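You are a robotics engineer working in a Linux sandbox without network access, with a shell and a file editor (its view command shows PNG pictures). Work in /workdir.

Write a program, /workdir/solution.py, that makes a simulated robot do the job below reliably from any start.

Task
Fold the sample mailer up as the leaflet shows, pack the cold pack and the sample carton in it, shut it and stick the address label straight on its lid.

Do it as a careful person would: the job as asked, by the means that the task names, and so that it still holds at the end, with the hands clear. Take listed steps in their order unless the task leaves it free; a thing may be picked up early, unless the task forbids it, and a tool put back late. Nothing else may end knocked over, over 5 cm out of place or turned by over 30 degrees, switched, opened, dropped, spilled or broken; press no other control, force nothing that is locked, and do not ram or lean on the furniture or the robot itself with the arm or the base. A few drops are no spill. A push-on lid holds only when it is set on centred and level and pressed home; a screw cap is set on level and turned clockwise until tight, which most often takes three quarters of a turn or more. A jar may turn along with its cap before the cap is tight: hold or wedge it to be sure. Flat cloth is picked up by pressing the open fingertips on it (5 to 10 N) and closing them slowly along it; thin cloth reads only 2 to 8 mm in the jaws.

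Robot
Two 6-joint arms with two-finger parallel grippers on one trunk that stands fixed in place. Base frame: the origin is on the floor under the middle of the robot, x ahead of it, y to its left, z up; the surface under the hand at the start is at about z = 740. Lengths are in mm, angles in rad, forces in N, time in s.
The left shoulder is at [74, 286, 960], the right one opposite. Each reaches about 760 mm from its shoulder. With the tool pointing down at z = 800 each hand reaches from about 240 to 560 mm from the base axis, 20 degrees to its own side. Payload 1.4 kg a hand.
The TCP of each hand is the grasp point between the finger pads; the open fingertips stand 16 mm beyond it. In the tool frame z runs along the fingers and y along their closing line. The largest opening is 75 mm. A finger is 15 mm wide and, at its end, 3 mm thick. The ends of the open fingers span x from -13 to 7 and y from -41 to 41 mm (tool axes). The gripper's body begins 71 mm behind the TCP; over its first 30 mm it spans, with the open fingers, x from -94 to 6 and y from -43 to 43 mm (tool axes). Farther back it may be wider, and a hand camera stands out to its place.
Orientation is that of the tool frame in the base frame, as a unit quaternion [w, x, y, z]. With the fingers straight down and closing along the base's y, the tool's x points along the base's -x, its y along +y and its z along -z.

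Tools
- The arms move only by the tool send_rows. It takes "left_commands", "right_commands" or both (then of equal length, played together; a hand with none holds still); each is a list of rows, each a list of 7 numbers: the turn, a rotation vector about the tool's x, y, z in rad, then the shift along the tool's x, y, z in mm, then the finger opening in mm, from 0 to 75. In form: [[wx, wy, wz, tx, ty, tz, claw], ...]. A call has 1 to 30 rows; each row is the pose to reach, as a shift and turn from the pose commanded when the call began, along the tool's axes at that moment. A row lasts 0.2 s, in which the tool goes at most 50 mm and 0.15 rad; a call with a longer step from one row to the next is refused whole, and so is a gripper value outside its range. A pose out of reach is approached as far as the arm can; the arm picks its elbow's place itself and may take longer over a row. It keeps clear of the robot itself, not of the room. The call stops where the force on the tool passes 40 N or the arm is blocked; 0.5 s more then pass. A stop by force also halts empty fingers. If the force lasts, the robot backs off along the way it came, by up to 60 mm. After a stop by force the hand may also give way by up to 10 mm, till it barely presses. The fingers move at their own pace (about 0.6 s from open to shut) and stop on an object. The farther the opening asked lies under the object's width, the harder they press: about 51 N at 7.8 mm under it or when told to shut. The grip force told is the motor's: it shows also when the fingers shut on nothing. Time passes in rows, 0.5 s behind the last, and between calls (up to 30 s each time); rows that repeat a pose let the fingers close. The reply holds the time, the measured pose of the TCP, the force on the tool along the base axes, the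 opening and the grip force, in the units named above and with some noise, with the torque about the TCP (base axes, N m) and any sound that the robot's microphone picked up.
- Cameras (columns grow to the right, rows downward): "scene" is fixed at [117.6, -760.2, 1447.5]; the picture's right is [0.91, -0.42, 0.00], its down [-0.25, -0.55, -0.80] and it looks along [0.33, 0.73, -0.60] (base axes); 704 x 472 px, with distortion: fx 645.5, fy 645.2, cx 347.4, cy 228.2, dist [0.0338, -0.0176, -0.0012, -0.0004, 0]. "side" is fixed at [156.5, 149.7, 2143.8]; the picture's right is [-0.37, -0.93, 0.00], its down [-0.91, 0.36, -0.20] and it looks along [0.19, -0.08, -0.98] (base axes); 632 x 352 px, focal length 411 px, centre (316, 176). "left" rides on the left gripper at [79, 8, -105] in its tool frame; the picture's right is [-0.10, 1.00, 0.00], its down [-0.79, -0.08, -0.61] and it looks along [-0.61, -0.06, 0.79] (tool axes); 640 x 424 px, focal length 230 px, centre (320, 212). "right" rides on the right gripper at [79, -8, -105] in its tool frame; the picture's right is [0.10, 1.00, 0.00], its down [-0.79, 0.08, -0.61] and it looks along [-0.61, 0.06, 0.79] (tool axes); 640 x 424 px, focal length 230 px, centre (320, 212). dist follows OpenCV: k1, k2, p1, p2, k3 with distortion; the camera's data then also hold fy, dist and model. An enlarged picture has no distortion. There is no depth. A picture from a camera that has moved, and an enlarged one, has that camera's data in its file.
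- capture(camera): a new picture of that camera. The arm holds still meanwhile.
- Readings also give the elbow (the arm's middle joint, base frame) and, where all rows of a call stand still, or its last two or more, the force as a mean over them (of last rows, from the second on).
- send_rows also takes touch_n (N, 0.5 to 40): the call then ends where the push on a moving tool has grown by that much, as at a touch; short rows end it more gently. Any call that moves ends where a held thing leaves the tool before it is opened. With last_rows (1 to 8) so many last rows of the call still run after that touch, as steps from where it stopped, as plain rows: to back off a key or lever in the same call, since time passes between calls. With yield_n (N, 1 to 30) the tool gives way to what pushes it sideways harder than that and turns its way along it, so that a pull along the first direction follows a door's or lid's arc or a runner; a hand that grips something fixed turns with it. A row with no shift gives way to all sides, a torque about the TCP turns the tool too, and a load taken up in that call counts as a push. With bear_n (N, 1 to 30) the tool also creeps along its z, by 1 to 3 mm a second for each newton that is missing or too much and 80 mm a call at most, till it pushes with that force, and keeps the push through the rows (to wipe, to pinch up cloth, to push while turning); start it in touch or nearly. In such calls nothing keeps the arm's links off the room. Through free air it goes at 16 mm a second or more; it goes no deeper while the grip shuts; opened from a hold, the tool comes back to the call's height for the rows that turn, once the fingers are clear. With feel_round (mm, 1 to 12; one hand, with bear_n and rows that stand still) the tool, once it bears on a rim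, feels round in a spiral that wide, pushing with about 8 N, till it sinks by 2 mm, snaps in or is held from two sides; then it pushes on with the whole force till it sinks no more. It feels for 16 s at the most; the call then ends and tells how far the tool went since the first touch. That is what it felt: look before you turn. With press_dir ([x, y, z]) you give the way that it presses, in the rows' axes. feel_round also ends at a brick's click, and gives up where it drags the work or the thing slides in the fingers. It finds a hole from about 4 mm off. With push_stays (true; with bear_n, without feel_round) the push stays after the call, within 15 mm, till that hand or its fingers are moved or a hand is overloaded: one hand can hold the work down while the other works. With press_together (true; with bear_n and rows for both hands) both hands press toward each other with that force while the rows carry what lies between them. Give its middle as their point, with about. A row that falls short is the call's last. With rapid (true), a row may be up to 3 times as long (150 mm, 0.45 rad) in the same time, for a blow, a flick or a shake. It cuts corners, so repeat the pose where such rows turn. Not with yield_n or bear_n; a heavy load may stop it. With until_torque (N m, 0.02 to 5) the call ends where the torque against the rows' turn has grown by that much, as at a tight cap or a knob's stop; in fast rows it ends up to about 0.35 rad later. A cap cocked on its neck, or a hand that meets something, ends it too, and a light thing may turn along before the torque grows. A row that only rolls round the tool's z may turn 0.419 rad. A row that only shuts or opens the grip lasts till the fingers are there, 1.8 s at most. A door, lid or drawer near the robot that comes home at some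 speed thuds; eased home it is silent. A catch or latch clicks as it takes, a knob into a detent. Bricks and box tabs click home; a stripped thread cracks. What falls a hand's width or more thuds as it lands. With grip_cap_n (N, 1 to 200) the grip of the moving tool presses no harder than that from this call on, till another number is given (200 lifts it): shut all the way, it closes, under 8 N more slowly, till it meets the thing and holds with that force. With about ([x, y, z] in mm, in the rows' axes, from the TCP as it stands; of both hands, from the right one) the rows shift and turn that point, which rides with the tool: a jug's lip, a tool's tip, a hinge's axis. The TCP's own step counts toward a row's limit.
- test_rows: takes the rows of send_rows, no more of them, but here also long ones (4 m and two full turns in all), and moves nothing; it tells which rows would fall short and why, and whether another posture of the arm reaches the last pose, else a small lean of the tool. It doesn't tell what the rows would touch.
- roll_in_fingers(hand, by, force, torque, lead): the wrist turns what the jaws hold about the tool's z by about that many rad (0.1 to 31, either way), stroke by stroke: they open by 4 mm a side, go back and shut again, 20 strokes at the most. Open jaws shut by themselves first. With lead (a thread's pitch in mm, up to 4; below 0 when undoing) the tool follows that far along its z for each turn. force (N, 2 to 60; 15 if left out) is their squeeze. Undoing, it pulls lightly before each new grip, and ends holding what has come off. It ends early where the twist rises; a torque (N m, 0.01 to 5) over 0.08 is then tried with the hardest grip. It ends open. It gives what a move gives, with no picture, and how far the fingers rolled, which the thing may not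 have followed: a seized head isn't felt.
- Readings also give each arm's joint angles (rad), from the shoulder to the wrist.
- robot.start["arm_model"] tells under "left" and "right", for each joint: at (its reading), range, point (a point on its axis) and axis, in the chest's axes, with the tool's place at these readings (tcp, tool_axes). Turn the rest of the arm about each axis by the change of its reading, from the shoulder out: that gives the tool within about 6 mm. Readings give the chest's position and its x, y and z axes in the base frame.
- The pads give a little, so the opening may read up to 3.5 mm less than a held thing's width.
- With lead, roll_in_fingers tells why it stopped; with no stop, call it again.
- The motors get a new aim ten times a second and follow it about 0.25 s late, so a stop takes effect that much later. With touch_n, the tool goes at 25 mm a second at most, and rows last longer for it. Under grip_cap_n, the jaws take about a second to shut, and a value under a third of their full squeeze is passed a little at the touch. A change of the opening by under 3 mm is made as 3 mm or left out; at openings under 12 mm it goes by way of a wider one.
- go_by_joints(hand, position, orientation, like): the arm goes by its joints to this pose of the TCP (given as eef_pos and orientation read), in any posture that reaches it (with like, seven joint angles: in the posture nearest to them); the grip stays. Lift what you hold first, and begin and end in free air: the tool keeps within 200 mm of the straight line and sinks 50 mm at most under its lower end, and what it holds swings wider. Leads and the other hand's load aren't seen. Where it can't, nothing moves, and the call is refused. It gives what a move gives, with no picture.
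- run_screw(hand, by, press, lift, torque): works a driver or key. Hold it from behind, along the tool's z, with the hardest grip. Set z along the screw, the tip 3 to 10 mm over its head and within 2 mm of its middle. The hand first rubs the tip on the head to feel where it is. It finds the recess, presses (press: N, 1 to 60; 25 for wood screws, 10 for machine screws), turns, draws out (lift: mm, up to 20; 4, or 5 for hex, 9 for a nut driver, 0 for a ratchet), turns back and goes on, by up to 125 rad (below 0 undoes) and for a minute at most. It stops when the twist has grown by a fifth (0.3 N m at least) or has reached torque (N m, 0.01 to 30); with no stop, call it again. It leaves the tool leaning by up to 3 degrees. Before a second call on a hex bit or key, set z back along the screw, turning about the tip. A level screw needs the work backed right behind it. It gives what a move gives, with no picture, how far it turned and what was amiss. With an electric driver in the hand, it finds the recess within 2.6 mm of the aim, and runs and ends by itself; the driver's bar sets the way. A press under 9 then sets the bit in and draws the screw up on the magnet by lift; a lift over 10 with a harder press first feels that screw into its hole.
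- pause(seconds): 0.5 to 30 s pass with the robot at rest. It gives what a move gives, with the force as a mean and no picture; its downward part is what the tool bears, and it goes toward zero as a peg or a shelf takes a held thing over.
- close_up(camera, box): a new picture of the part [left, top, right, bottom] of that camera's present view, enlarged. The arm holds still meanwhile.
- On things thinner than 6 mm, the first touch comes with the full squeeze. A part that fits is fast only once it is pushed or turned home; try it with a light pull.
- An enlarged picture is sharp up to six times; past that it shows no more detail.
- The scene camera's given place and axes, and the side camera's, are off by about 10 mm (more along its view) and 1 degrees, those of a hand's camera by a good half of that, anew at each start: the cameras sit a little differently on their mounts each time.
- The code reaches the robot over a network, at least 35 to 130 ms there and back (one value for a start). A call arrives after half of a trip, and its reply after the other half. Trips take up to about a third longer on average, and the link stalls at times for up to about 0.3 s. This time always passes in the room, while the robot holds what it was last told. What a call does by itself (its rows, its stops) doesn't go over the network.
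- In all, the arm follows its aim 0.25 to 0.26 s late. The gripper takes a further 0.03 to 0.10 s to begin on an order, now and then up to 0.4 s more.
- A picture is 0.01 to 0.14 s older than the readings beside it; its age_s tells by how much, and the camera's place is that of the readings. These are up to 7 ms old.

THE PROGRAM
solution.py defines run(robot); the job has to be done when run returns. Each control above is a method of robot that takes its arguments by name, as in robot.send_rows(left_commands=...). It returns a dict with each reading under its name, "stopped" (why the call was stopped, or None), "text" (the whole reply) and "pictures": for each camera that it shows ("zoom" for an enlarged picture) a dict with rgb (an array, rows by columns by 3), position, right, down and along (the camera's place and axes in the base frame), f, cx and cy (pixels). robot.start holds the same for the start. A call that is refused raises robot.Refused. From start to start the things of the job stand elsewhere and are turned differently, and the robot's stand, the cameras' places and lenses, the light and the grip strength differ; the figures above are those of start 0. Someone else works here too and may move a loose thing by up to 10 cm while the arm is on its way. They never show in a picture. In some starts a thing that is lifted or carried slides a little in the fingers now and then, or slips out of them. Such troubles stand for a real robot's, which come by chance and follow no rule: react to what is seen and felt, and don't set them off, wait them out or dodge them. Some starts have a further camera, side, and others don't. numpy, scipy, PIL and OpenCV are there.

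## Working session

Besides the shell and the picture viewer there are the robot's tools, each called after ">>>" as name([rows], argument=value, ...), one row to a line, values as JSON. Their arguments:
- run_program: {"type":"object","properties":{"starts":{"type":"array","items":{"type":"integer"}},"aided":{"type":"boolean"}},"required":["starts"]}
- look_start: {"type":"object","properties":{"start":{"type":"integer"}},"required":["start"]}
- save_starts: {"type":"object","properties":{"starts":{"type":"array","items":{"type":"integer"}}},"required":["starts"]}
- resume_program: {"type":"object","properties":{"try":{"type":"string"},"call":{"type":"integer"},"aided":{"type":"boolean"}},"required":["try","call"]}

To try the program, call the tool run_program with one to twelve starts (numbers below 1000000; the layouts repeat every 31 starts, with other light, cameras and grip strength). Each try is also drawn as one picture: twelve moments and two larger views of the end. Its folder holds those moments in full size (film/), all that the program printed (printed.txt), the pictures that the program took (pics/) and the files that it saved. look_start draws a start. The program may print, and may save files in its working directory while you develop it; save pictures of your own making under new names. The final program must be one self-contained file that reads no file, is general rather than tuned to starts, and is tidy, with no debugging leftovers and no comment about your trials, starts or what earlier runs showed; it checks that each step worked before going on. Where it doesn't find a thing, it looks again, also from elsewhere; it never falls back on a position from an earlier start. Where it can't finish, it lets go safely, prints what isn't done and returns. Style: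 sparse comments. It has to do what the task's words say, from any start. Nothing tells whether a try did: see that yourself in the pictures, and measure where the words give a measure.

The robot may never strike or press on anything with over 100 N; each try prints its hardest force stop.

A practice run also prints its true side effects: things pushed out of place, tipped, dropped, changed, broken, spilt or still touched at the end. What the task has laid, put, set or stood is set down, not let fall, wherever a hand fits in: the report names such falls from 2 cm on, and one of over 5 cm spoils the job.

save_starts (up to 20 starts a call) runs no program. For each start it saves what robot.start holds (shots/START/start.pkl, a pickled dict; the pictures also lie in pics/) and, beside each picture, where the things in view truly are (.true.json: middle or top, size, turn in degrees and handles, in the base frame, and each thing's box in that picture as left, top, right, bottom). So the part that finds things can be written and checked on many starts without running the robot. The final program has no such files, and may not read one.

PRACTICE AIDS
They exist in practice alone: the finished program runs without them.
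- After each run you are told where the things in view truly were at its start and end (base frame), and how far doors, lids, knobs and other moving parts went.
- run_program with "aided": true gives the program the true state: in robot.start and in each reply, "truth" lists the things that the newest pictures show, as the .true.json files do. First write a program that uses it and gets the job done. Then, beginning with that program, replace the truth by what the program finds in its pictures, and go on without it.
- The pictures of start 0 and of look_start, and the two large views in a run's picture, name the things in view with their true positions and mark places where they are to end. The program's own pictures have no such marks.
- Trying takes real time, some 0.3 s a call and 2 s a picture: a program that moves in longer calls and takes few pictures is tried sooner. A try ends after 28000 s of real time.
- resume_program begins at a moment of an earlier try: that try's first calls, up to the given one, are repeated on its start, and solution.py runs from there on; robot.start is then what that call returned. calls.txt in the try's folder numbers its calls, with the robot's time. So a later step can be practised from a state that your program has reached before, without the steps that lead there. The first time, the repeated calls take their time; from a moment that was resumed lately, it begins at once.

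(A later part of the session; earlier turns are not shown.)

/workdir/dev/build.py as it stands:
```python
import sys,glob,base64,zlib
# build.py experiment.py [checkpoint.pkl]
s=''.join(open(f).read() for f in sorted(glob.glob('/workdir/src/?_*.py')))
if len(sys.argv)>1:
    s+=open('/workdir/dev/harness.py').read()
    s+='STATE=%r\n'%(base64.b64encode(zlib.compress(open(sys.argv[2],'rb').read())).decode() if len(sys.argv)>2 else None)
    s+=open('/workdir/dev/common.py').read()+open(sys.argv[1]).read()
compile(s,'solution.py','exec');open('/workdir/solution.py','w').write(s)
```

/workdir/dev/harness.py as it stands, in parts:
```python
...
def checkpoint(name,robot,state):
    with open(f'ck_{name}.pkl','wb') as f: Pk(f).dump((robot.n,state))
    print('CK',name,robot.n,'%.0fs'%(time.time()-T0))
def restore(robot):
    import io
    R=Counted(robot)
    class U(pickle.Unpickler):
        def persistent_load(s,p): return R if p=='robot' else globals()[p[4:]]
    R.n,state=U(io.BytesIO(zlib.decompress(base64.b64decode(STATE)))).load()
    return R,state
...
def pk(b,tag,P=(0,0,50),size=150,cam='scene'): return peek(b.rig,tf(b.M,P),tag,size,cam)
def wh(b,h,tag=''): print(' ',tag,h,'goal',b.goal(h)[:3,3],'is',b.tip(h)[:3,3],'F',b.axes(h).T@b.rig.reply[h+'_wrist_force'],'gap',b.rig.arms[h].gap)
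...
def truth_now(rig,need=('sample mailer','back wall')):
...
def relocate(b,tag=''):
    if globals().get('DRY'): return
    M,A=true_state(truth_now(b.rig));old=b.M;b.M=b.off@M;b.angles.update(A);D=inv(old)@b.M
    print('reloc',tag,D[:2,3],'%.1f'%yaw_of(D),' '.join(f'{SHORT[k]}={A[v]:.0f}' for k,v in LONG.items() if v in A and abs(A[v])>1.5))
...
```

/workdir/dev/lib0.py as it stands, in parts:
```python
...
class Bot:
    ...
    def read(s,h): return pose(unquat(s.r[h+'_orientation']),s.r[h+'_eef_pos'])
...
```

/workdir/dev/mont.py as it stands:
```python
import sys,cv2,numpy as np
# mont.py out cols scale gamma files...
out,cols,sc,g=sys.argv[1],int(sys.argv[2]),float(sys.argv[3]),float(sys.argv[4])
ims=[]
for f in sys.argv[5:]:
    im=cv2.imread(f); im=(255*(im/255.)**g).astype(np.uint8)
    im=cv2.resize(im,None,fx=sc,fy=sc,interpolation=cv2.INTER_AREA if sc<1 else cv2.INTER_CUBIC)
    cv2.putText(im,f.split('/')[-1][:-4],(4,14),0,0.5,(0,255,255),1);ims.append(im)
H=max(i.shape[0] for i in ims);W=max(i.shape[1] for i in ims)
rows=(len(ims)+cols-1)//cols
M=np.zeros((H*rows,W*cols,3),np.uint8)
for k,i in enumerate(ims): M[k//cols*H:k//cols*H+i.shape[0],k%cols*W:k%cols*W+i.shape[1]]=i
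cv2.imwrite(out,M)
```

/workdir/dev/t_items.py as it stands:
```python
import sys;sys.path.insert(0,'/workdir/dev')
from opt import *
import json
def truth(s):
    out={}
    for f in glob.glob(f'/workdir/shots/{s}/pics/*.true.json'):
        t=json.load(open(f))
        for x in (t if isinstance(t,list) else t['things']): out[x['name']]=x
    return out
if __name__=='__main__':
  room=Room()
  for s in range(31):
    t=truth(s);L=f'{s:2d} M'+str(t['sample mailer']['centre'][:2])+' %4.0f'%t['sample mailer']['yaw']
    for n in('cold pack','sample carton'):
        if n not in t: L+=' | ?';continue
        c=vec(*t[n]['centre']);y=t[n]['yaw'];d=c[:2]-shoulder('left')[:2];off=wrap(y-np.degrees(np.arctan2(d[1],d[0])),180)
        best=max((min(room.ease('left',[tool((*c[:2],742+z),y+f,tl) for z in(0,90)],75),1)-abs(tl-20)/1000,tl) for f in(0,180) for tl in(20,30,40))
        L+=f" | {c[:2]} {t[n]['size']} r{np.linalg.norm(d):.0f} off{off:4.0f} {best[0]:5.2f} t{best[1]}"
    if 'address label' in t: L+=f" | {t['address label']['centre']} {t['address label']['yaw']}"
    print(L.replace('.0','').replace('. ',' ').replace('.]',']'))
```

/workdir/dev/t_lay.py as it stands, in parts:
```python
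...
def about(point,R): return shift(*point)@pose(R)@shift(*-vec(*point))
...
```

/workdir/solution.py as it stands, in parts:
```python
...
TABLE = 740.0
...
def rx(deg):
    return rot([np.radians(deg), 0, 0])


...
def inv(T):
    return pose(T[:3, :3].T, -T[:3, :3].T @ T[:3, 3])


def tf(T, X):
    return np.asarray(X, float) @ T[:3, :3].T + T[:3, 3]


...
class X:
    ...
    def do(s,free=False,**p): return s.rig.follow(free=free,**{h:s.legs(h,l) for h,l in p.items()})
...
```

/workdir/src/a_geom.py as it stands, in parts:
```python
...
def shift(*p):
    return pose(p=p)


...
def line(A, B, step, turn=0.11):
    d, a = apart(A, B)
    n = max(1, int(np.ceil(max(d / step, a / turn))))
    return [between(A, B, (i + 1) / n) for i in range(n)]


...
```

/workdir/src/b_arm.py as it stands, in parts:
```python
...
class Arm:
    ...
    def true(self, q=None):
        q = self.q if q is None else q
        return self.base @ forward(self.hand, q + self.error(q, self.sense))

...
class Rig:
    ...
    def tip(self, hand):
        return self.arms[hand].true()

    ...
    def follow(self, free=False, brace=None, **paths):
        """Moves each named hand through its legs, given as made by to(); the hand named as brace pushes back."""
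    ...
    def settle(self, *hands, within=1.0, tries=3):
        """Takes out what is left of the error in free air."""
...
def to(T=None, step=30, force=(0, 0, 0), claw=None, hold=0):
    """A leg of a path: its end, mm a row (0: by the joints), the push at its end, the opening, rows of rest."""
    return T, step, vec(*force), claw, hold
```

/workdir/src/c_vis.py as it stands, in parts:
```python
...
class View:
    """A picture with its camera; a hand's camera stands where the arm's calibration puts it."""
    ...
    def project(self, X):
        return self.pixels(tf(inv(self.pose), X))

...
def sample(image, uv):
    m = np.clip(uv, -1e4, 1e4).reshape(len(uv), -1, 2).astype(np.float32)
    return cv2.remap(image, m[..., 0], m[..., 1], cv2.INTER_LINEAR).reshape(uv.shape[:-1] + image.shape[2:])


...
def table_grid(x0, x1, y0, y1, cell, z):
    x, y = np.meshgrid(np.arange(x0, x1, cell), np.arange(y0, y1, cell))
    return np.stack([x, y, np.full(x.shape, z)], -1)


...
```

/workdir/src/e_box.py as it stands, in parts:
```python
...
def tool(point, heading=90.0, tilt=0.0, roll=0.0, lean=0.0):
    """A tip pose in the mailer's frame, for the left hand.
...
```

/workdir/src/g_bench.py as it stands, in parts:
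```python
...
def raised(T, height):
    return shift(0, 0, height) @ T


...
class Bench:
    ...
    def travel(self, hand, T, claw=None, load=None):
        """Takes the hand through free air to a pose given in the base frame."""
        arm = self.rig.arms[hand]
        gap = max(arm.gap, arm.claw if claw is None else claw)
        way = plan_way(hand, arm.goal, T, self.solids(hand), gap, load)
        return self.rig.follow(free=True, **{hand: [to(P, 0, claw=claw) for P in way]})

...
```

>>> resume_program(try="066_start16", call=427, aided=true)

```text
start 16: the program ran to its end; ended at 689 s after 26 calls; force stops 0; side effects: none; picture: runs/068_start16/film.png
truly, at the start (base frame, mm): sample mailer middle [441.0, 112.0, 741.0], turned -89.0 degrees; cold pack middle [543.0, 429.0, 749.0], turned 109.0 degrees; sample mailer inside top [445.0, 112.0, 743.0], turned -89.0 degrees; sample carton middle [361.0, 412.0, 749.0], turned 177.0 degrees; address label middle [485.0, -301.0, 816.0], turned -54.0 degrees; sample mailer right front ear middle [355.0, -1.0, 741.0], turned to -0.0 degrees (shut 90.0, open 0.0); sample mailer left front ear middle [349.0, 221.0, 741.0], turned to -0.0 degrees (shut 90.0, open 0.0); sample mailer left inner wall middle [437.0, 301.0, 741.0], turned to 0.0 degrees (shut 90.0, open 0.0); sample mailer left wall top middle [437.0, 267.0, 741.0], turned to 0.0 degrees (shut 90.0, open 0.0); sample mailer left outer wall middle [438.0, 232.0, 741.0], turned to -0.0 degrees (shut 90.0, open 0.0); sample mailer front wall middle [351.0, 110.0, 741.0], turned to 0.0 degrees (shut 90.0, open 0.0); sample mailer right wall top middle [445.0, -43.0, 741.0], turned to 0.0 degrees (shut 90.0, open 0.0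); sample mailer right outer wall middle [444.0, -8.0, 741.0], turned to -0.0 degrees (shut 90.0, open 0.0); sample mailer right inner wall middle [446.0, -77.0, 741.0], turned to 0.0 degrees (shut 90.0, open 0.0); sample mailer left back ear middle [528.0, 225.0, 741.0], turned to 0.0 degrees (shut 90.0, open 0.0); sample mailer right back ear middle [533.0, 3.0, 741.0], turned to 0.0 degrees (shut 90.0, open 0.0)
truly, at the end (base frame, mm): sample mailer middle [392.0, 91.0, 741.0], turned -89.0 degrees; address label middle [383.0, 75.0, 804.0], turned -86.0 degrees; sample mailer lid middle [393.0, 91.0, 802.0], turned to 91.2 degrees (shut 90.0, open 0.0); sample mailer left wall top middle [390.0, 176.0, 805.0], turned to 89.6 degrees (shut 90.0, open 0.0); sample mailer right wall top middle [394.0, 6.0, 804.0], turned to 93.7 degrees (shut 90.0, open 0.0); sample mailer front wall middle [333.0, 90.0, 773.0], turned to 89.3 degrees (shut 90.0, open 0.0); sample mailer tuck flap middle [336.0, 90.0, 772.0], turned to 88.4 degrees (shut 90.0, open 0.0); sample mailer back wall middle [451.0, 92.0, 773.0], turned to 91.1 degrees (shut 90.0, open 0.0); sample mailer left lid wing middle [391.0, 163.0, 779.0], turned to 103.2 degrees (shut 90.0, open 0.0); sample mailer right lid wing middle [395.0, 15.0, 779.0], turned to 93.2 degrees (shut 90.0, open 0.0); sample mailer left inner wall middle [390.0, 173.0, 774.0], turned to 89.7 degrees (shut 90.0, open 0.0); sample mailer right inner wall middle [394.0, 10.0, 773.0], turned to 85.7 degrees (shut 90.0, open 0.0); sample mailer left outer wall middle [390.0, 180.0, 773.0], turned to 89.6 degrees (shut 90.0, open 0.0); sample mailer right outer wall middle [394.0, 3.0, 773.0], turned to 89.6 degrees (shut 90.0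, open 0.0); sample mailer right back ear middle [426.0, 7.0, 771.0], turned to 89.5 degrees (shut 90.0, open 0.0); label feeder middle [536.0, -262.0, 777.0], turned -54.0 degrees
truly, parts that move: sample mailer right front ear turns from 90 (shut) to 0 (open) degrees: -0 at the start, -0 to -0 on the way, -0 at the end; sample mailer left front ear turns from 90 (shut) to 0 (open) degrees: -0 at the start, -0 to -0 on the way, -0 at the end; sample mailer left inner wall turns from 90 (shut) to 0 (open) degrees: 0 at the start, 0 to 89.7 on the way, 89.7 at the end; sample mailer left wall top turns from 90 (shut) to 0 (open) degrees: 0 at the start, 0 to 89.6 on the way, 89.6 at the end; sample mailer left outer wall turns from 90 (shut) to 0 (open) degrees: -0 at the start, -0 to 89.6 on the way, 89.6 at the end; sample mailer front wall turns from 90 (shut) to 0 (open) degrees: 0 at the start, 0 to 89.3 on the way, 89.3 at the end; sample mailer right wall top turns from 90 (shut) to 0 (open) degrees: 0 at the start, 0 to 93.7 on the way, 93.7 at the end; sample mailer right outer wall turns from 90 (shut) to 0 (open) degrees: -0 at the start, -0 to 89.6 on the way, 89.6 at the end
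open ([392.0, 91.0, 741.0], -89.0, 0) FW=89 BW=91 LO=90 LT=90 LI=90 RO=90 RT=94 RI=86 LID=91 LW=103 RW=93 TK=88
open {'yaw': -89.0, 'tilt': 24, 'foot_top_z': [805.0, 825.0]} [13.2  0.7 75. ] gap 10.1 tip [12.4 -7.9 81.4] [-380.6 -160.3  201.4] None
up ([392.0, 91.0, 741.0], -89.0, 0) FW=89 BW=91 LO=90 LT=90 LI=90 RO=90 RT=94 RI=86 LID=91 LW=103 RW=93 TK=88
up {'yaw': -89.0, 'tilt': 25, 'foot_top_z': [809.0, 832.0]} [14.1 -2.3 80. ] gap 10.1 tip [13.2 -9.3 89.2] [-380.5 -160.3  201.4] None
over ([392.0, 91.0, 741.0], -89.0, 0) FW=89 BW=91 LO=90 LT=90 LI=90 RO=90 RT=94 RI=86 LID=91 LW=103 TK=88
over {'yaw': -89.0, 'tilt': 25, 'foot_top_z': [807.0, 828.0]} [11.2  1.7 78. ] gap 10.1 tip [10.  -6.7 86.7] [-1.1 13.6 76. ] None
pin ([392.0, 91.0, 741.0], -89.0, 0) FW=89 BW=91 RBE=90 LO=90 LT=90 LI=90 RO=90 RT=94 RI=86 LID=91 LW=103 TK=88
pin {'yaw': -77.0, 'tilt': 34, 'foot_top_z': [804.0, 835.0]} [10.2  1.8 80. ] gap 10.1 tip [10.5 -7.  84.6] [-0.  13.1 68.5] None
back ([392.0, 91.0, 741.0], -89.0, 0) FW=89 BW=91 RBE=90 LO=90 LT=90 LI=90 RO=90 RT=94 RI=86 LID=91 LW=103 TK=88
back {'yaw': -82.0, 'tilt': 37, 'foot_top_z': [804.0, 832.0]} [13.  -8.3 78. ] gap 10.1 tip [ 16.8 -25.6  81.7] [ 1.5 11.4 64.9] None
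press ([392.0, 91.0, 741.0], -89.0, 0) FW=89 BW=91 RBE=90 LO=90 LT=90 LI=90 RO=90 RT=94 RI=86 LID=91 LW=103 TK=88
press {'yaw': -86.0, 'tilt': 2, 'foot_top_z': [803.0, 805.0]} [15.9 -9.4 64. ] gap 10.1 tip [ 15.1 -35.1 132.3] [ 0.5 11.7 62.4] None
off ([392.0, 91.0, 741.0], -89.0, 0) FW=89 BW=91 RBE=90 LO=90 LT=90 LI=90 RO=90 RT=94 RI=86 LID=91 LW=103 RW=93 TK=88
off {'yaw': -86.0, 'tilt': 2, 'foot_top_z': [802.0, 805.0]} [15.9 -9.4 64. ] gap 10.1 tip [ 15.1 -35.1 132.3] [  2.1  13.  120.4] None
```

```bash
cd /workdir; python3 dev/mont.py tmp/m.png 3 0.55 0.8 runs/068*/v0[1-6]*.jpg
```

```text
(no output)
```

View /workdir/tmp/m.png

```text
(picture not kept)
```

```bash
cd /workdir; cat > dev/e40.py <<'E'
def lab(b,tag):
    if globals().get('DRY'): return
    t=truth_now(b.rig,['address label']).get('address label');print(tag,t and {k:t[k] for k in t if k not in('name','box','size','centre')},t and tf(inv(b.M)@b.off,t['centre']),'gap',b.rig.arms['right'].gap,'tip',tf(inv(b.M),b.rig.tip('right')[:3,3]),b.rig.reply.get('heard'))
def run(robot):
    robot,(rig,b,G)=restore(robot)
    H=shift(0,-13,0)@tool((0,0,0),118,90,-90)
    P=lambda el,z=0,gap=0:b.M@shift(15,0,65.5+z)@about((0,22,0),rx(-el))@shift(0,0,gap/2)@H
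    def see(t): lab(b,t)
    b.travel('right',P(31,30));rig.follow(free=True,right=[to(P(31,10),8,hold=1)]);rig.settle('right')
    rig.follow(right=[to(P(31,0),2),to(force=(0,0,-1),hold=2)]);see('touch')
    rig.follow(right=[to(P(31,0,14),3,claw=14,hold=3)]);see('open')
    for z in (5,10,15):
        rig.follow(right=[to(shift(-z/4,0,-z)@P(31,0,14),2,(0,0,-1),hold=2)]);see('down%d'%z)
    pk(b,'down',(15,0,70),60)
    for x in (5,10,20):
        rig.follow(right=[to(shift(-4-x,0,-15)@P(31,0,14),2,(0,0,0),hold=2)]);see('back%d'%x)
    rig.follow(right=[to(shift(-24,0,10)@P(31,0,14),4,hold=2)]);see('up');pk(b,'up',(15,0,70),60)
E
python3 dev/build.py dev/e40.py runs/066*/ck_label.pkl && python3 dev/dry.py | tail -n 3
```

```text
WARN ['run:1320'] 7 {'rmargin': (0.02, 4)}
WARN ['run:1321'] 9 {'rmargin': (0.02, 0)}
dry run done; rows 78
```

>>> resume_program(try="066_start16", call=427, aided=true)

```text
start 16: the program ran to its end; ended at 679 s after 25 calls; force stops 0; side effects: parcel label is still touched; picture: runs/069_start16/film.png
truly, at the start (base frame, mm): sample mailer middle [441.0, 112.0, 741.0], turned -89.0 degrees; cold pack middle [543.0, 429.0, 749.0], turned 109.0 degrees; sample mailer inside top [445.0, 112.0, 743.0], turned -89.0 degrees; sample carton middle [361.0, 412.0, 749.0], turned 177.0 degrees; address label middle [485.0, -301.0, 816.0], turned -54.0 degrees; sample mailer right front ear middle [355.0, -1.0, 741.0], turned to -0.0 degrees (shut 90.0, open 0.0); sample mailer left front ear middle [349.0, 221.0, 741.0], turned to -0.0 degrees (shut 90.0, open 0.0); sample mailer left inner wall middle [437.0, 301.0, 741.0], turned to 0.0 degrees (shut 90.0, open 0.0); sample mailer left wall top middle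 [437.0, 267.0, 741.0], turned to 0.0 degrees (shut 90.0, open 0.0); sample mailer left outer wall middle [438.0, 232.0, 741.0], turned to -0.0 degrees (shut 90.0, open 0.0); sample mailer front wall middle [351.0, 110.0, 741.0], turned to 0.0 degrees (shut 90.0, open 0.0); sample mailer right wall top middle [445.0, -43.0, 741.0], turned to 0.0 degrees (shut 90.0, open 0.0); sample mailer right outer wall middle [444.0, -8.0, 741.0], turned to -0.0 degrees (shut 90.0, open 0.0); sample mailer right inner wall middle [446.0, -77.0, 741.0], turned to 0.0 degrees (shut 90.0, open 0.0); sample mailer left back ear middle [528.0, 225.0, 741.0], turned to 0.0 degrees (shut 90.0, open 0.0); sample mailer right back ear middle [533.0, 3.0, 741.0], turned to 0.0 degrees (shut 90.0, open 0.0)
truly, at the end (base frame, mm): sample mailer middle [392.0, 91.0, 741.0], turned -89.0 degrees; address label middle [373.0, 72.0, 824.0], turned -90.0 degrees; sample mailer lid middle [393.0, 91.0, 802.0], turned to 90.9 degrees (shut 90.0, open 0.0); sample mailer tuck flap middle [336.0, 90.0, 772.0], turned to 88.7 degrees (shut 90.0, open 0.0); sample mailer front wall middle [333.0, 90.0, 773.0], turned to 89.3 degrees (shut 90.0, open 0.0); sample mailer right wall top middle [394.0, 6.0, 804.0], turned to 93.6 degrees (shut 90.0, open 0.0); sample mailer right lid wing middle [394.0, 15.0, 779.0], turned to 93.2 degrees (shut 90.0, open 0.0); sample mailer right inner wall middle [394.0, 10.0, 773.0], turned to 85.7 degrees (shut 90.0, open 0.0); sample mailer right outer wall middle [394.0, 3.0, 773.0], turned to 89.6 degrees (shut 90.0, open 0.0); sample mailer right back ear middle [426.0, 7.0, 771.0], turned to 89.5 degrees (shut 90.0, open 0.0); sample mailer left lid wing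 middle [391.0, 163.0, 780.0], turned to 103.2 degrees (shut 90.0, open 0.0); sample mailer back wall middle [451.0, 92.0, 773.0], turned to 91.1 degrees (shut 90.0, open 0.0); sample mailer left wall top middle [390.0, 176.0, 805.0], turned to 89.6 degrees (shut 90.0, open 0.0); sample mailer left inner wall middle [390.0, 173.0, 774.0], turned to 89.7 degrees (shut 90.0, open 0.0); sample mailer left outer wall middle [390.0, 180.0, 773.0], turned to 89.6 degrees (shut 90.0, open 0.0); label feeder middle [536.0, -262.0, 777.0], turned -54.0 degrees
truly, parts that move: sample mailer right front ear turns from 90 (shut) to 0 (open) degrees: -0 at the start, -0 to -0 on the way, -0 at the end; sample mailer left front ear turns from 90 (shut) to 0 (open) degrees: -0 at the start, -0 to -0 on the way, -0 at the end; sample mailer left inner wall turns from 90 (shut) to 0 (open) degrees: 0 at the start, 0 to 89.7 on the way, 89.7 at the end; sample mailer left wall top turns from 90 (shut) to 0 (open) degrees: 0 at the start, 0 to 89.6 on the way, 89.6 at the end; sample mailer left outer wall turns from 90 (shut) to 0 (open) degrees: -0 at the start, -0 to 89.6 on the way, 89.6 at the end; sample mailer front wall turns from 90 (shut) to 0 (open) degrees: 0 at the start, 0 to 89.3 on the way, 89.3 at the end; sample mailer right wall top turns from 90 (shut) to 0 (open) degrees: 0 at the start, 0 to 93.7 on the way, 93.6 at the end; sample mailer right outer wall turns from 90 (shut) to 0 (open) degrees: -0 at the start, -0 to 90.3 on the way, 89.6 at the end
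touch {'yaw': -89.0, 'tilt': 30, 'foot_top_z': [805.0, 828.0]} [17.2  3.6 76. ] gap 0.0 tip [15.2 -7.  80.6] None
open {'yaw': -88.0, 'tilt': 27, 'foot_top_z': [805.0, 826.0]} [14.2  0.7 75. ] gap 14.0 tip [12.  -5.6 86. ] None
down5 {'yaw': -89.0, 'tilt': 15, 'foot_top_z': [805.0, 818.0]} [18.3  4.6 71. ] gap 14.0 tip [15.9 -4.7 77.2] None
down10 {'yaw': -90.0, 'tilt': 11, 'foot_top_z': [805.0, 814.0]} [20.3  4.5 70. ] gap 14.0 tip [17.6 -5.6 74. ] None
down15 {'yaw': -90.0, 'tilt': 14, 'foot_top_z': [805.0, 816.0]} [19.3  4.6 70. ] gap 14.0 tip [16.5 -4.7 75.3] None
down ([392.0, 91.0, 741.0], -89.0, 0) FW=89 BW=91 RBE=90 LO=90 LT=90 LI=90 RO=90 RT=94 RI=86 LID=91 LW=103 RW=93 TK=89
back5 {'yaw': -90.0, 'tilt': 15, 'foot_top_z': [805.0, 816.0]} [18.2  1.6 71. ] gap 14.0 tip [15.3 -7.8 76.8] None
back10 {'yaw': -90.0, 'tilt': 15, 'foot_top_z': [804.0, 816.0]} [18.  -4.4 70. ] gap 14.0 tip [ 15.6 -13.9  76.5] None
back20 {'yaw': -90.0, 'tilt': 16, 'foot_top_z': [804.0, 817.0]} [ 17.8 -14.4  70. ] gap 14.0 tip [ 14.9 -23.5  75.9] None
up {'yaw': -90.0, 'tilt': 31, 'foot_top_z': [812.0, 836.0]} [ 18.7 -19.4  84. ] gap 14.0 tip [ 16.  -25.5  97.1] None
up ([392.0, 91.0, 741.0], -89.0, 0) FW=89 BW=91 RBE=90 LO=90 LT=90 LI=90 RO=90 RT=94 RI=86 LID=91 LW=103 RW=93 TK=89
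```

```bash
cd /workdir; python3 - <<'E'
s=open('dev/e40.py').read()
i=s.index("    rig.follow(right=[to(P(31,0),2)")
s=s[:i]+'''    rig.follow(right=[to(P(31,0),2),to(force=(0,0,-1),hold=1)])
    D=shift(-5,0,-11)@P(31,0,12)
    rig.follow(right=[to(P(31,0,12),3,claw=12,hold=3),to(D,2,(0,0,-1),hold=2)]);see('down')
    T=tool((13,13,68),-25,35,90)
    b.travel('left',b.M@raised(T,40),0);b.do(free=True,left=[to(raised(T,8),8)]);rig.settle('left')
    b.do(left=[to(T,2),to(force=(0,0,-3),hold=2)]);see('pin3');wh(b,'left')
    b.do(left=[to(force=(0,0,-7),hold=2)]);see('pin7');wh(b,'left')
    for x in (5,10,20,30):
        rig.follow(right=[to(shift(-x,0,0)@D,2,(0,0,0),hold=2)]);see('back%d'%x)
    rig.follow(right=[to(shift(-34,0,40)@D,6,hold=2)]);see('up');wh(b,'left')
    b.do(left=[to(),to(raised(T,50),8)]);see('off')
    checkpoint('stuck',robot,(rig,b))
    T=tool((0,0,65),0,0,90)
    b.do(left=[to(raised(T,10),8),to(T,3),to(force=(0,0,-2),hold=1),to(shift(0,-15,0)@T,3,(0,-2,-2),hold=2)]);see('drag');wh(b,'left')
    b.do(left=[to(),to(raised(T,50),8)]);see('off');relocate(b)
'''
open('dev/e40.py','w').write(s)
E
python3 dev/build.py dev/e40.py runs/066*/ck_label.pkl && python3 dev/dry.py | grep -v rmargin
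```

```text
WARN ['run:1327'] 24 {'cmdhands': (21.0, 16), 'hands': (28.0, 12)}
WARN ['run:1328'] 8 {'hands': (31.0, 0), 'cmdhands': (26.0, 0)}
dry run done; rows 144
```

>>> resume_program(try="066_start16", call=427, aided=true)

```text
start 16: the program crashed; ended at 699 s after 35 calls; force stops 0; side effects: none; picture: runs/070_start16/film.png
truly, at the start (base frame, mm): sample mailer middle [441.0, 112.0, 741.0], turned -89.0 degrees; cold pack middle [543.0, 429.0, 749.0], turned 109.0 degrees; sample mailer inside top [445.0, 112.0, 743.0], turned -89.0 degrees; sample carton middle [361.0, 412.0, 749.0], turned 177.0 degrees; address label middle [485.0, -301.0, 816.0], turned -54.0 degrees; sample mailer right front ear middle [355.0, -1.0, 741.0], turned to -0.0 degrees (shut 90.0, open 0.0); sample mailer left front ear middle [349.0, 221.0, 741.0], turned to -0.0 degrees (shut 90.0, open 0.0); sample mailer left inner wall middle [437.0, 301.0, 741.0], turned to 0.0 degrees (shut 90.0, open 0.0); sample mailer left wall top middle [437.0, 267.0, 741.0], turned to 0.0 degrees (shut 90.0, open 0.0); sample mailer left outer wall middle [438.0, 232.0, 741.0], turned to -0.0 degrees (shut 90.0, open 0.0); sample mailer front wall middle [351.0, 110.0, 741.0], turned to 0.0 degrees (shut 90.0, open 0.0); sample mailer right wall top middle [445.0, -43.0, 741.0], turned to 0.0 degrees (shut 90.0, open 0.0); sample mailer right outer wall middle [444.0, -8.0, 741.0], turned to -0.0 degrees (shut 90.0, open 0.0); sample mailer right inner wall middle [446.0, -77.0, 741.0], turned to 0.0 degrees (shut 90.0, open 0.0); sample mailer left back ear middle [528.0, 225.0, 741.0], turned to 0.0 degrees (shut 90.0, open 0.0); sample mailer right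 back ear middle [533.0, 3.0, 741.0], turned to 0.0 degrees (shut 90.0, open 0.0)
truly, at the end (base frame, mm): sample mailer middle [390.0, 91.0, 741.0], turned -89.0 degrees; address label middle [391.0, 68.0, 804.0], turned -86.0 degrees; sample mailer lid middle [390.0, 91.0, 802.0], turned to 91.0 degrees (shut 90.0, open 0.0); sample mailer front wall middle [331.0, 90.0, 773.0], turned to 89.2 degrees (shut 90.0, open 0.0); sample mailer tuck flap middle [334.0, 90.0, 772.0], turned to 88.7 degrees (shut 90.0, open 0.0); sample mailer right wall top middle [392.0, 6.0, 804.0], turned to 93.6 degrees (shut 90.0, open 0.0); sample mailer left wall top middle [388.0, 177.0, 805.0], turned to 89.6 degrees (shut 90.0, open 0.0); sample mailer back wall middle [448.0, 93.0, 773.0], turned to 91.2 degrees (shut 90.0, open 0.0); sample mailer left lid wing middle [389.0, 163.0, 780.0], turned to 103.2 degrees (shut 90.0, open 0.0); sample mailer right inner wall middle [392.0, 10.0, 773.0], turned to 85.7 degrees (shut 90.0, open 0.0); sample mailer right outer wall middle [392.0, 3.0, 773.0], turned to 89.6 degrees (shut 90.0, open 0.0); sample mailer left inner wall middle [388.0, 173.0, 774.0], turned to 89.8 degrees (shut 90.0, open 0.0); sample mailer left outer wall middle [388.0, 180.0, 773.0], turned to 89.6 degrees (shut 90.0, open 0.0); label feeder middle [536.0, -262.0, 777.0], turned -54.0 degrees; leaflet middle [843.0, 118.0, 873.0], turned -96.0 degrees
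truly, parts that move: sample mailer right front ear turns from 90 (shut) to 0 (open) degrees: -0 at the start, -0 to -0 on the way, -0 at the end; sample mailer left front ear turns from 90 (shut) to 0 (open) degrees: -0 at the start, -0 to -0 on the way, -0 at the end; sample mailer left inner wall turns from 90 (shut) to 0 (open) degrees: 0 at the start, 0 to 89.8 on the way, 89.8 at the end; sample mailer left wall top turns from 90 (shut) to 0 (open) degrees: 0 at the start, 0 to 89.6 on the way, 89.6 at the end; sample mailer left outer wall turns from 90 (shut) to 0 (open) degrees: -0 at the start, -0 to 89.6 on the way, 89.6 at the end; sample mailer front wall turns from 90 (shut) to 0 (open) degrees: 0 at the start, 0 to 89.3 on the way, 89.2 at the end; sample mailer right wall top turns from 90 (shut) to 0 (open) degrees: 0 at the start, 0 to 93.7 on the way, 93.6 at the end; sample mailer right outer wall turns from 90 (shut) to 0 (open) degrees: -0 at the start, -0 to 89.6 on the way, 89.6 at the end
down {'yaw': -91.0, 'tilt': 13, 'foot_top_z': [805.0, 816.0]} [20.2  2.5 70. ] gap 12.1 tip [17.9 -7.7 73.7] None
pin3 {'yaw': -91.0, 'tilt': 12, 'foot_top_z': [805.0, 815.0]} [21.2  2.5 70. ] gap 12.1 tip [18.2 -8.  73.4] None
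   left goal [13. 13. 68.] is [15.  14.6 67.5] F [-0.2  1.1  5.5] gap 0.0
pin7 {'yaw': -91.0, 'tilt': 12, 'foot_top_z': [805.0, 815.0]} [21.2  2.5 70. ] gap 12.1 tip [18.5 -7.7 73.5] None
   left goal [13. 13. 68.] is [14.2 14.9 66.3] F [-1.1 -0.4  9.2] gap 0.0
back5 {'yaw': -89.0, 'tilt': 11, 'foot_top_z': [805.0, 818.0]} [22.2  1.5 71. ] gap 12.1 tip [19.9 -9.5 73.4] None
back10 {'yaw': -87.0, 'tilt': 9, 'foot_top_z': [805.0, 818.0]} [23.2  1.5 71. ] gap 12.1 tip [ 21.8 -12.3  72.3] None
back20 {'yaw': -86.0, 'tilt': 1, 'foot_top_z': [804.0, 808.0]} [23.2  1.5 66. ] gap 12.1 tip [ 16.3 -25.7  75.9] None
back30 {'yaw': -86.0, 'tilt': 1, 'foot_top_z': [804.0, 806.0]} [23.2  1.5 65. ] gap 12.1 tip [ 14.7 -39.2  74.8] None
up {'yaw': -86.0, 'tilt': 1, 'foot_top_z': [804.0, 805.0]} [23.2  1.5 65. ] gap 12.1 tip [ 14.2 -42.6 114.2] None
   left goal [13. 13. 68.] is [15.8 13.6 63.1] F [-1.5 -0.6  8.1] gap 0.0
off {'yaw': -86.0, 'tilt': 2, 'foot_top_z': [803.0, 805.0]} [23.2  1.5 64. ] gap 12.1 tip [ 14.1 -42.5 114.6] None
CK stuck 456 66s
drag {'yaw': -86.0, 'tilt': 2, 'foot_top_z': [803.0, 805.0]} [23.1 -1.5 64. ] gap 12.1 tip [ 14.1 -43.6 114. ] None
   left goal [  0. -15.  65.] is [ -1.  -15.5  62.3] F [1.5 3.7 1.8] gap 0.0
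off {'yaw': -86.0, 'tilt': 2, 'foot_top_z': [803.0, 805.0]} [23.1 -1.5 64. ] gap 12.1 tip [ 14.4 -43.8 113.7] None
Traceback (most recent call last):
  File "solution.py", line 1328, in run
    b.do(left=[to(),to(raised(T,50),8)]);see('off');relocate(b)
                                                    ~~~~~~~~^^^
  File "solution.py", line 1108, in relocate
    M,A=true_state(truth_now(b.rig));old=b.M;b.M=b.off@M;b.angles.update(A);D=inv(old)@b.M
        ~~~~~~~~~~^^^^^^^^^^^^^^^^^^
  File "solution.py", line 1093, in true_state
    A={LONG[k]:v['now'] for k,v in t.items() if k in LONG};m=t['sample mailer'];M=flat(*m['centre'][:2],m['yaw'])
                                                             ~^^^^^^^^^^^^^^^^^
KeyError: 'sample mailer'
```

```bash
cd /workdir; python3 dev/t_items.py | sed 's/\[100, 54, 18\]//; s/\[96, 52, 19\]//' | cut -c1-150; ls runs/064_start16/pics | head -8; ls shots/3 shots/3/pics; python3 - <<'E'
import json,glob
t=json.load(open(glob.glob('/workdir/shots/3/pics/*scene.true.json')[0]))
for x in (t if isinstance(t,list) else t['things']):
    if 'mailer ' not in x['name']: print(x)
E
```

```text
 0 M[392, -102]  -89 | [280 188]  r247 off -59  10 t20 | [521 118]  r496 off  30  10 t20 | [537, -322, 816] -70
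 1 M[504, 105] -164 | [574 336]  r515 off  43  10 t20 | [437 335]  r379 off -18  10 t20 | [543, -312, 816] -119
 2 M[453, 106]  -95 | [661 385]  r607 off -81 -3.50 t20 | [370 441]  r341 off   9  10 t20 | [457, -328, 816] -52
 3 M[540, -55]   63 | [505 376]  r451 off -13  10 t20 | [487 210]  r436 off -14  10 t20 | [432, -361, 816] -118
 4 M[474, 64]  138 | [613 269]  r554 off -12  0.99 t30 | [504 356]  r448 off   3  10 t20 | [655, -391, 816] -56
 5 M[387, 43]  -11 | [607 479]  r576 off  28  0.99 t30 | [482 431]  r442 off  86  10 t20 | [537, -177, 816] -89
 6 M[407, -3]  -98 | [558 307]  r498 off  36  10 t20 | [386 350]  r330 off  36  10 t20 | [641, -278, 816] -96
 7 M[344, 135]  -82 | [612 365]  r556 off  89 -3.50 t20 | [564 526]  r552 off -45  0.99 t30 | [425, -259, 816] -57
 8 M[451, 19] -155 | [335 244]  r281 off -26  10 t20 | [373 404]  r330 off -40  10 t20 | [413, -388, 816] -55
 9 M[426, 170]    2 | [593 321]  r533 off  43  0.99 t30 | [472 583]  r500 off  17  10 t20 | [582, -142, 816] -130
10 M[465, 16]  121 | [509 386]  r457 off  36  10 t20 | [341 332]  r283 off  54  10 t20 | [486, -392, 816] -127
11 M[424, 235]  174 | [436 531]  r441 off  74  10 t20 | [310 416]  r276 off  -5  09 t20 | [531, -207, 816] -60
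12 M[411, 109] -119 | [664 233]  r608 off -55 -3.50 t20 | [510 472]  r482 off  26  10 t20 | [513, -202, 816] -122
13 M[442, 144] -107 | [609 322]  r549 off  46  0.99 t30 | [422 481]  r405 off  65  10 t20 | [547, -182, 816] -103
14 M[431, -21] -107 | [435 339]  r377 off -32  10 t20 | [310 442]  r288 off  57  10 t20 | [482, -318, 816] -96
15 M[431, 145]   57 | [545 401]  r495 off  43  10 t20 | [315 576]  r376 off  45  10 t20 | [417, -281, 816] -84
16 M[441, 112]  -89 | [543 429]  r500 off -86  0.61 t20 | [361 412]  r321 off -23  10 t20 | [485, -301, 816] -54
17 M[529, -86]  124 | [520 342]  r462 off  19  10 t20 | [360 310]  r300 off  60  10 t20 | [546, -391, 816] -74
18 M[376, 134]  -76 | [595 405]  r545 off  49  0.99 t30 | [470 385]  r419 off -51  10 t20 | [495, -149, 816] -103
19 M[343, -11] -109 | [437 291]  r377 off  54  10 t20 | [303 308]  r243 off -49  0.90 t20 | [387, -309, 816] -122
20 M[343, 57]  -73 | [351 457]  r331 off -49  10 t20 | [505 362]  r449 off  -8  10 t20 | [302, -342, 816] -54
21 M[446, 135]   27 | [619 505]  r595 off -48  0.66 t40 | [576 372]  r521 off  -7  10 t20 | [447, -219, 816] -126
22 M[338, 105] -105 | [499 401]  r450 off -55  10 t20 | [540 264]  r481 off  13  10 t20 | [528, -309, 816] -102
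23 M[404, 9]  -26 | [599 387]  r546 off  81 -3.50 t20 | [439 398]  r391 off -14  10 t20 | [414, -316, 816] -91
24 M[437, 61]  -51 | [443 501]  r433 off  65  10 t20 | [307 430]  r279 off -35 -0.14 t20 | [475, -290, 816] -114
25 M[394, 57]  -34 | [526 418]  r481 off  56  10 t20 | [361 414]  r322 off -69  10 t20 | [428, -335, 816] -73
26 M[532, -32]  120 | [549 439]  r508 off  50  10 t20 | [567 227]  r512 off -57  10 t20 | [448, -380, 816] -95
27 M[423, 20]  -24 | [462 459]  r432 off  78  10 t20 | [277 340]  r221 off   1 -0.32 t20 | [557, -226, 816] -106
28 M[410, 21] -109 | [546 306]  r486 off -64  10 t20 | [400 492]  r390 off -73  10 t20 | [406, -326, 816] -90
29 M[295, -54]  -73 | [515 212]  r463 off -65  10 t20 | [273 302]  r213 off -81  10 t20 | [561, -289, 816] -113
30 M[340, 9] -104 | [372 285]  r312 off  38  10 t20 | [403 529]  r412 off  72  10 t20 | [487, -287, 816] -110
437_side.json
437_side.png
444_side.json
444_side.png
446_side.json
446_side.png
451_side.json
451_side.png
shots/3:
pics
start.pkl

shots/3/pics:
000_left.json
000_left.png
000_left.true.json
000_right.json
000_right.png
000_right.true.json
000_scene.json
000_scene.png
000_scene.true.json
000_side.json
000_side.png
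000_side.true.json
{'name': 'sample mailer', 'centre': [540.0, -55.0, 741.0], 'size': [176.0, 118.0, 3.0], 'yaw': 63.0, 'tilt': 0, 'foot_top_z': [740.0, 743.0], 'box': [285, 188, 387, 253]}
{'name': 'cold pack', 'centre': [505.0, 376.0, 749.0], 'size': [100.0, 54.0, 18.0], 'yaw': 177.0, 'tilt': 0, 'foot_top_z': [740.0, 758.0], 'box': [270, 382, 352, 433]}
{'name': 'sample carton', 'centre': [487.0, 210.0, 749.0], 'size': [96.0, 52.0, 19.0], 'yaw': 154.0, 'tilt': 0, 'foot_top_z': [740.0, 759.0], 'box': [309, 291, 379, 344]}
{'name': 'address label', 'centre': [432.0, -361.0, 816.0], 'size': [90.0, 44.0, 0.0], 'yaw': -118.0, 'tilt': 0, 'foot_top_z': [815.0, 816.0], 'box': [386, 107, 419, 127]}
```

```bash
cd /workdir; mkdir -p tmp/sc; for s in 2 3 7 12 20 24; do cp shots/$s/pics/*scene.png tmp/sc/s$s.png; done; python3 dev/mont.py tmp/m.png 3 0.75 0.8 tmp/sc/s{2,3,7,12,20,24}.png
```

```text
(no output)
```

View /workdir/tmp/m.png

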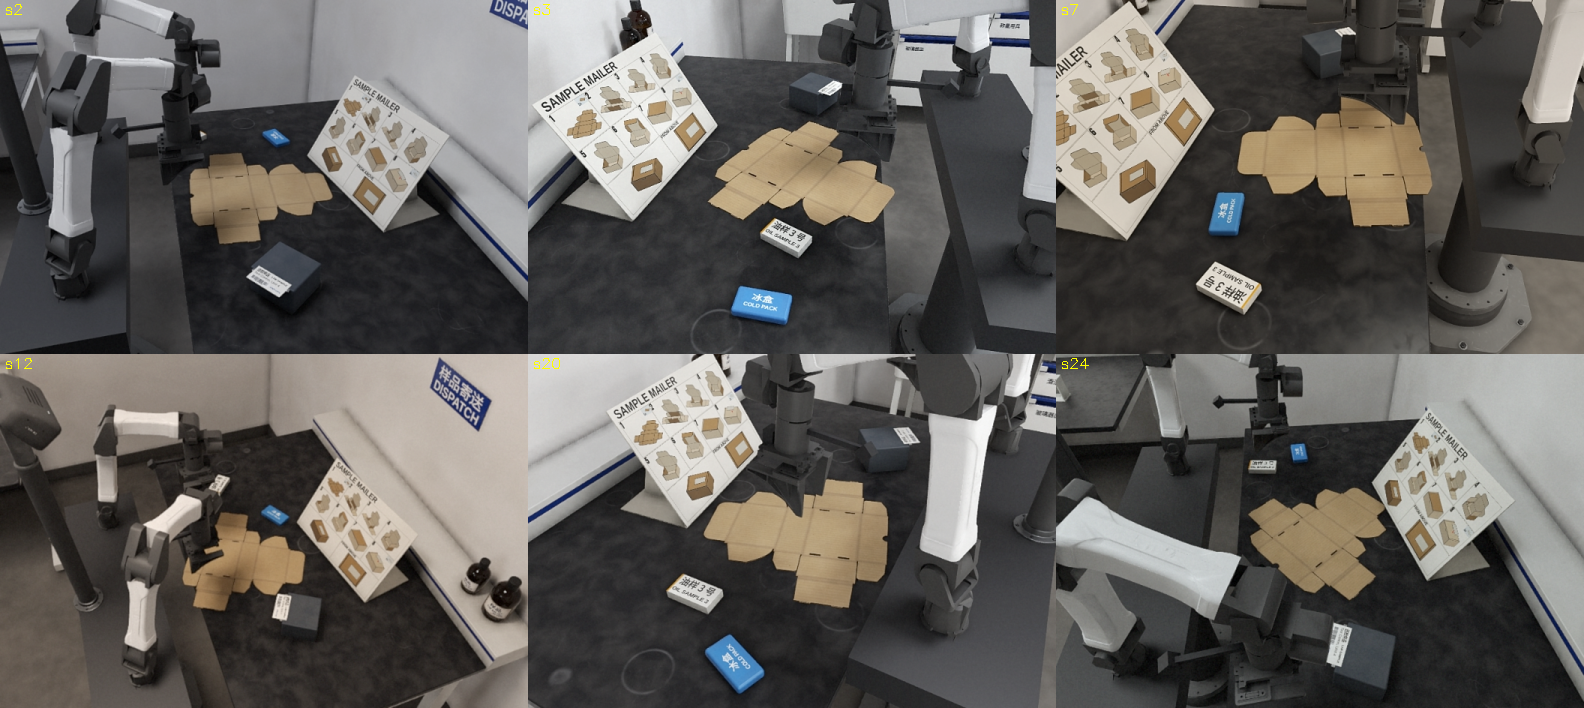

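```bash
cd /workdir; cat dev/rect.py; cat dev/e8.py | head -30; python3 - <<'E'
import sys;sys.path.insert(0,'dev')
from t_items import *
import pickle
for s in range(31):
    t=truth(s);l=t.get('leaflet');st=pickle.load(open(f'shots/{s}/start.pkl','rb'))
    print(s,l and (l['centre'],l['size'],l['yaw'],l['tilt'],l['foot_top_z']),'side' in st['pictures'],np.round(st['pictures']['scene']['position']))
E
```

```text
import json,cv2,numpy as np
def loadpic(f):
    p=json.load(open(f[:-4]+'.json'));p={k:(np.array(v) if isinstance(v,list) else v) for k,v in p.items()}
    p['rgb']=cv2.imread(f)[:,:,::-1].copy();return p
def proj(p,X):
    d=np.asarray(X,float)-p['position'];z=d@p['along'];x=d@p['right']/z;y=d@p['down']/z
    if 'dist' in p:
        k1,k2,p1,p2,k3=p['dist'];r=x*x+y*y;g=1+k1*r+k2*r*r+k3*r**3
        x,y=x*g+2*p1*x*y+p2*(r+2*x*x),y*g+p1*(r+2*y*y)+2*p2*x*y
    return np.stack([x*p['f']+p['cx'],y*p.get('fy',p['f'])+p['cy']],-1)
def ortho(p,c,yaw,ur,vr,s,z):
    u,v=np.meshgrid(np.arange(ur[0],ur[1],1/s),np.arange(vr[1],vr[0],-1/s))
    X=np.stack([c[0]+u*np.cos(yaw)-v*np.sin(yaw),c[1]+u*np.sin(yaw)+v*np.cos(yaw),0*u+z],-1)
    m=proj(p,X).astype(np.float32)-0.5
    return cv2.remap(p['rgb'],m[...,0],m[...,1],cv2.INTER_CUBIC)
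def run(robot):
    robot,(rig,sv)=restore(robot);M=sv.blank()
    rig.follow(right=[to(force=(0,0,-16),hold=1)])
    def test(H,d,L,name,tilt,gap,push,step,x=vec(-1,0,0),end=40):
        H=tf(M,H);d=M[:3,:3]@d;R=facing(d,tilt,x);c=vec(0,(gap/2+1.5)*np.sign(-(R[:,1]@d)) if gap else 0,0)
        P=lambda r,a,up=0:at(R,H-d*r*np.cos(np.radians(a))+UP*(r*np.sin(np.radians(a))+up),c)
        F=lambda a:push*(d*np.cos(np.radians(a))-UP*np.sin(np.radians(a)))
        def w(): 
            p=tf(rig.tip('left'),c)-H;return f"r={np.hypot(p@d,p[2]):.0f} a={np.degrees(np.arctan2(p[2],-p@d)):.0f}"
        rig.follow(free=True,left=[to(P(L+12,0,70),45,claw=gap),to(P(L+12,0,15),20),to(P(L+12,0,-1.5),5)])
        rig.follow(left=[to(P(L,0,-1.5),4),to(P(L,0,-1.5),force=F(0)+vec(0,0,-1),hold=1)]);a=w()
        rig.follow(left=[to(P(L,10),step,F(10))]+[to(P(L,k),step,F(k)) for k in range(20,end+1,10)])
        print(name,tilt,gap,push,step,'|',a,'|',w(),(M[:3,:3].T@rig.reply['left_wrist_force']).round(),ang(rig,*name),end=' | ')
        rig.follow(left=[to(P(L,end)),to(P(L+15,end),10),to(P(L+15,0,70),20)]);print(ang(rig,*name),end=' | ')
        rig.follow(left=[to(P(L-15,0,60),20),to(P(L-15,0,2),8),to(force=(0,0,-4),hold=1),to(P(L-15,0,70),20)]);print(ang(rig,*name))
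    for tilt,gap,push,step in ((5,0,6,3),(20,0,10,3),(3,30,6,3),(10,30,10,3)):
        test((-85,-85,0),vec(1,0,0),55.4,['LFE'],tilt,gap,push,step)
        test((-158,0,0),vec(1,0,0),62,['LO','LT','LI'],tilt,gap,push,step)
    tell(robot)
0 None True [ 118. -760. 1448.]
1 None True [ 407. -489. 1686.]
2 None True [  270. -1041.  1592.]
3 None True [ 390.  792. 1385.]
4 None True [ 325. -609. 1615.]
5 None True [ 710. -475. 1454.]
6 None True [  36.  682. 1851.]
7 None True [ 360.  918. 1420.]
8 None True [ 106.  693. 1503.]
9 None True [ 120.  904. 1386.]
10 None True [ 317. -626. 1614.]
11 None True [ 261.  918. 1377.]
12 None True [ 138. -958. 2105.]
13 None True [ -21. 1040. 1592.]
14 None True [  16.  869. 1859.]
15 None True [-265. 1419. 1900.]
16 None True [ 969.  574. 1493.]
17 None True [-253.  607. 1845.]
18 None True [ 125.  794. 1368.]
19 None True [ 541.  674. 1562.]
20 None True [  55.  824. 1407.]
21 None True [ 303.  712. 1619.]
22 None True [ 801. -423. 1589.]
23 None True [ 545. -686. 1588.]
24 None True [ 400. -612. 1550.]
25 None True [ 174. -969. 1699.]
26 None True [ 388. -793. 1390.]
27 None True [  22. -474. 1663.]
28 None True [  92. -698. 1392.]
29 None True [ 406. -650. 1468.]
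30 None True [ 717. -500. 1538.]
```

```bash
cd /workdir; cat > dev/t_rect.py <<'E'
import sys;sys.path.insert(0,'/workdir/dev')
from t_items import *
import pickle
rows=[]
for s in map(int,sys.argv[1:]):
    st=pickle.load(open(f'/workdir/shots/{s}/start.pkl','rb'));col=[]
    g=table_grid(50,950,-650,750,4,TABLE)
    for c in ('scene','side'):
        v=View(st['pictures'][c],c);im=sample(v.rgb,v.project(g));im=(255*(im/255.)**.6).astype(np.uint8)[:,:,::-1].copy()
        for x in(200,300,600,700): cv2.line(im,((x-50)//4,0),((x-50)//4,12),(0,255,255),1)
        cv2.putText(im,f'{s}',(2,340),0,.5,(0,255,255));col.append(im)
    rows.append(np.vstack(col))
cv2.imwrite('/workdir/tmp/m.png',np.hstack(rows))
E
python3 dev/t_rect.py 0 4 9 20 23 26 29
```

```text
(no output)
```

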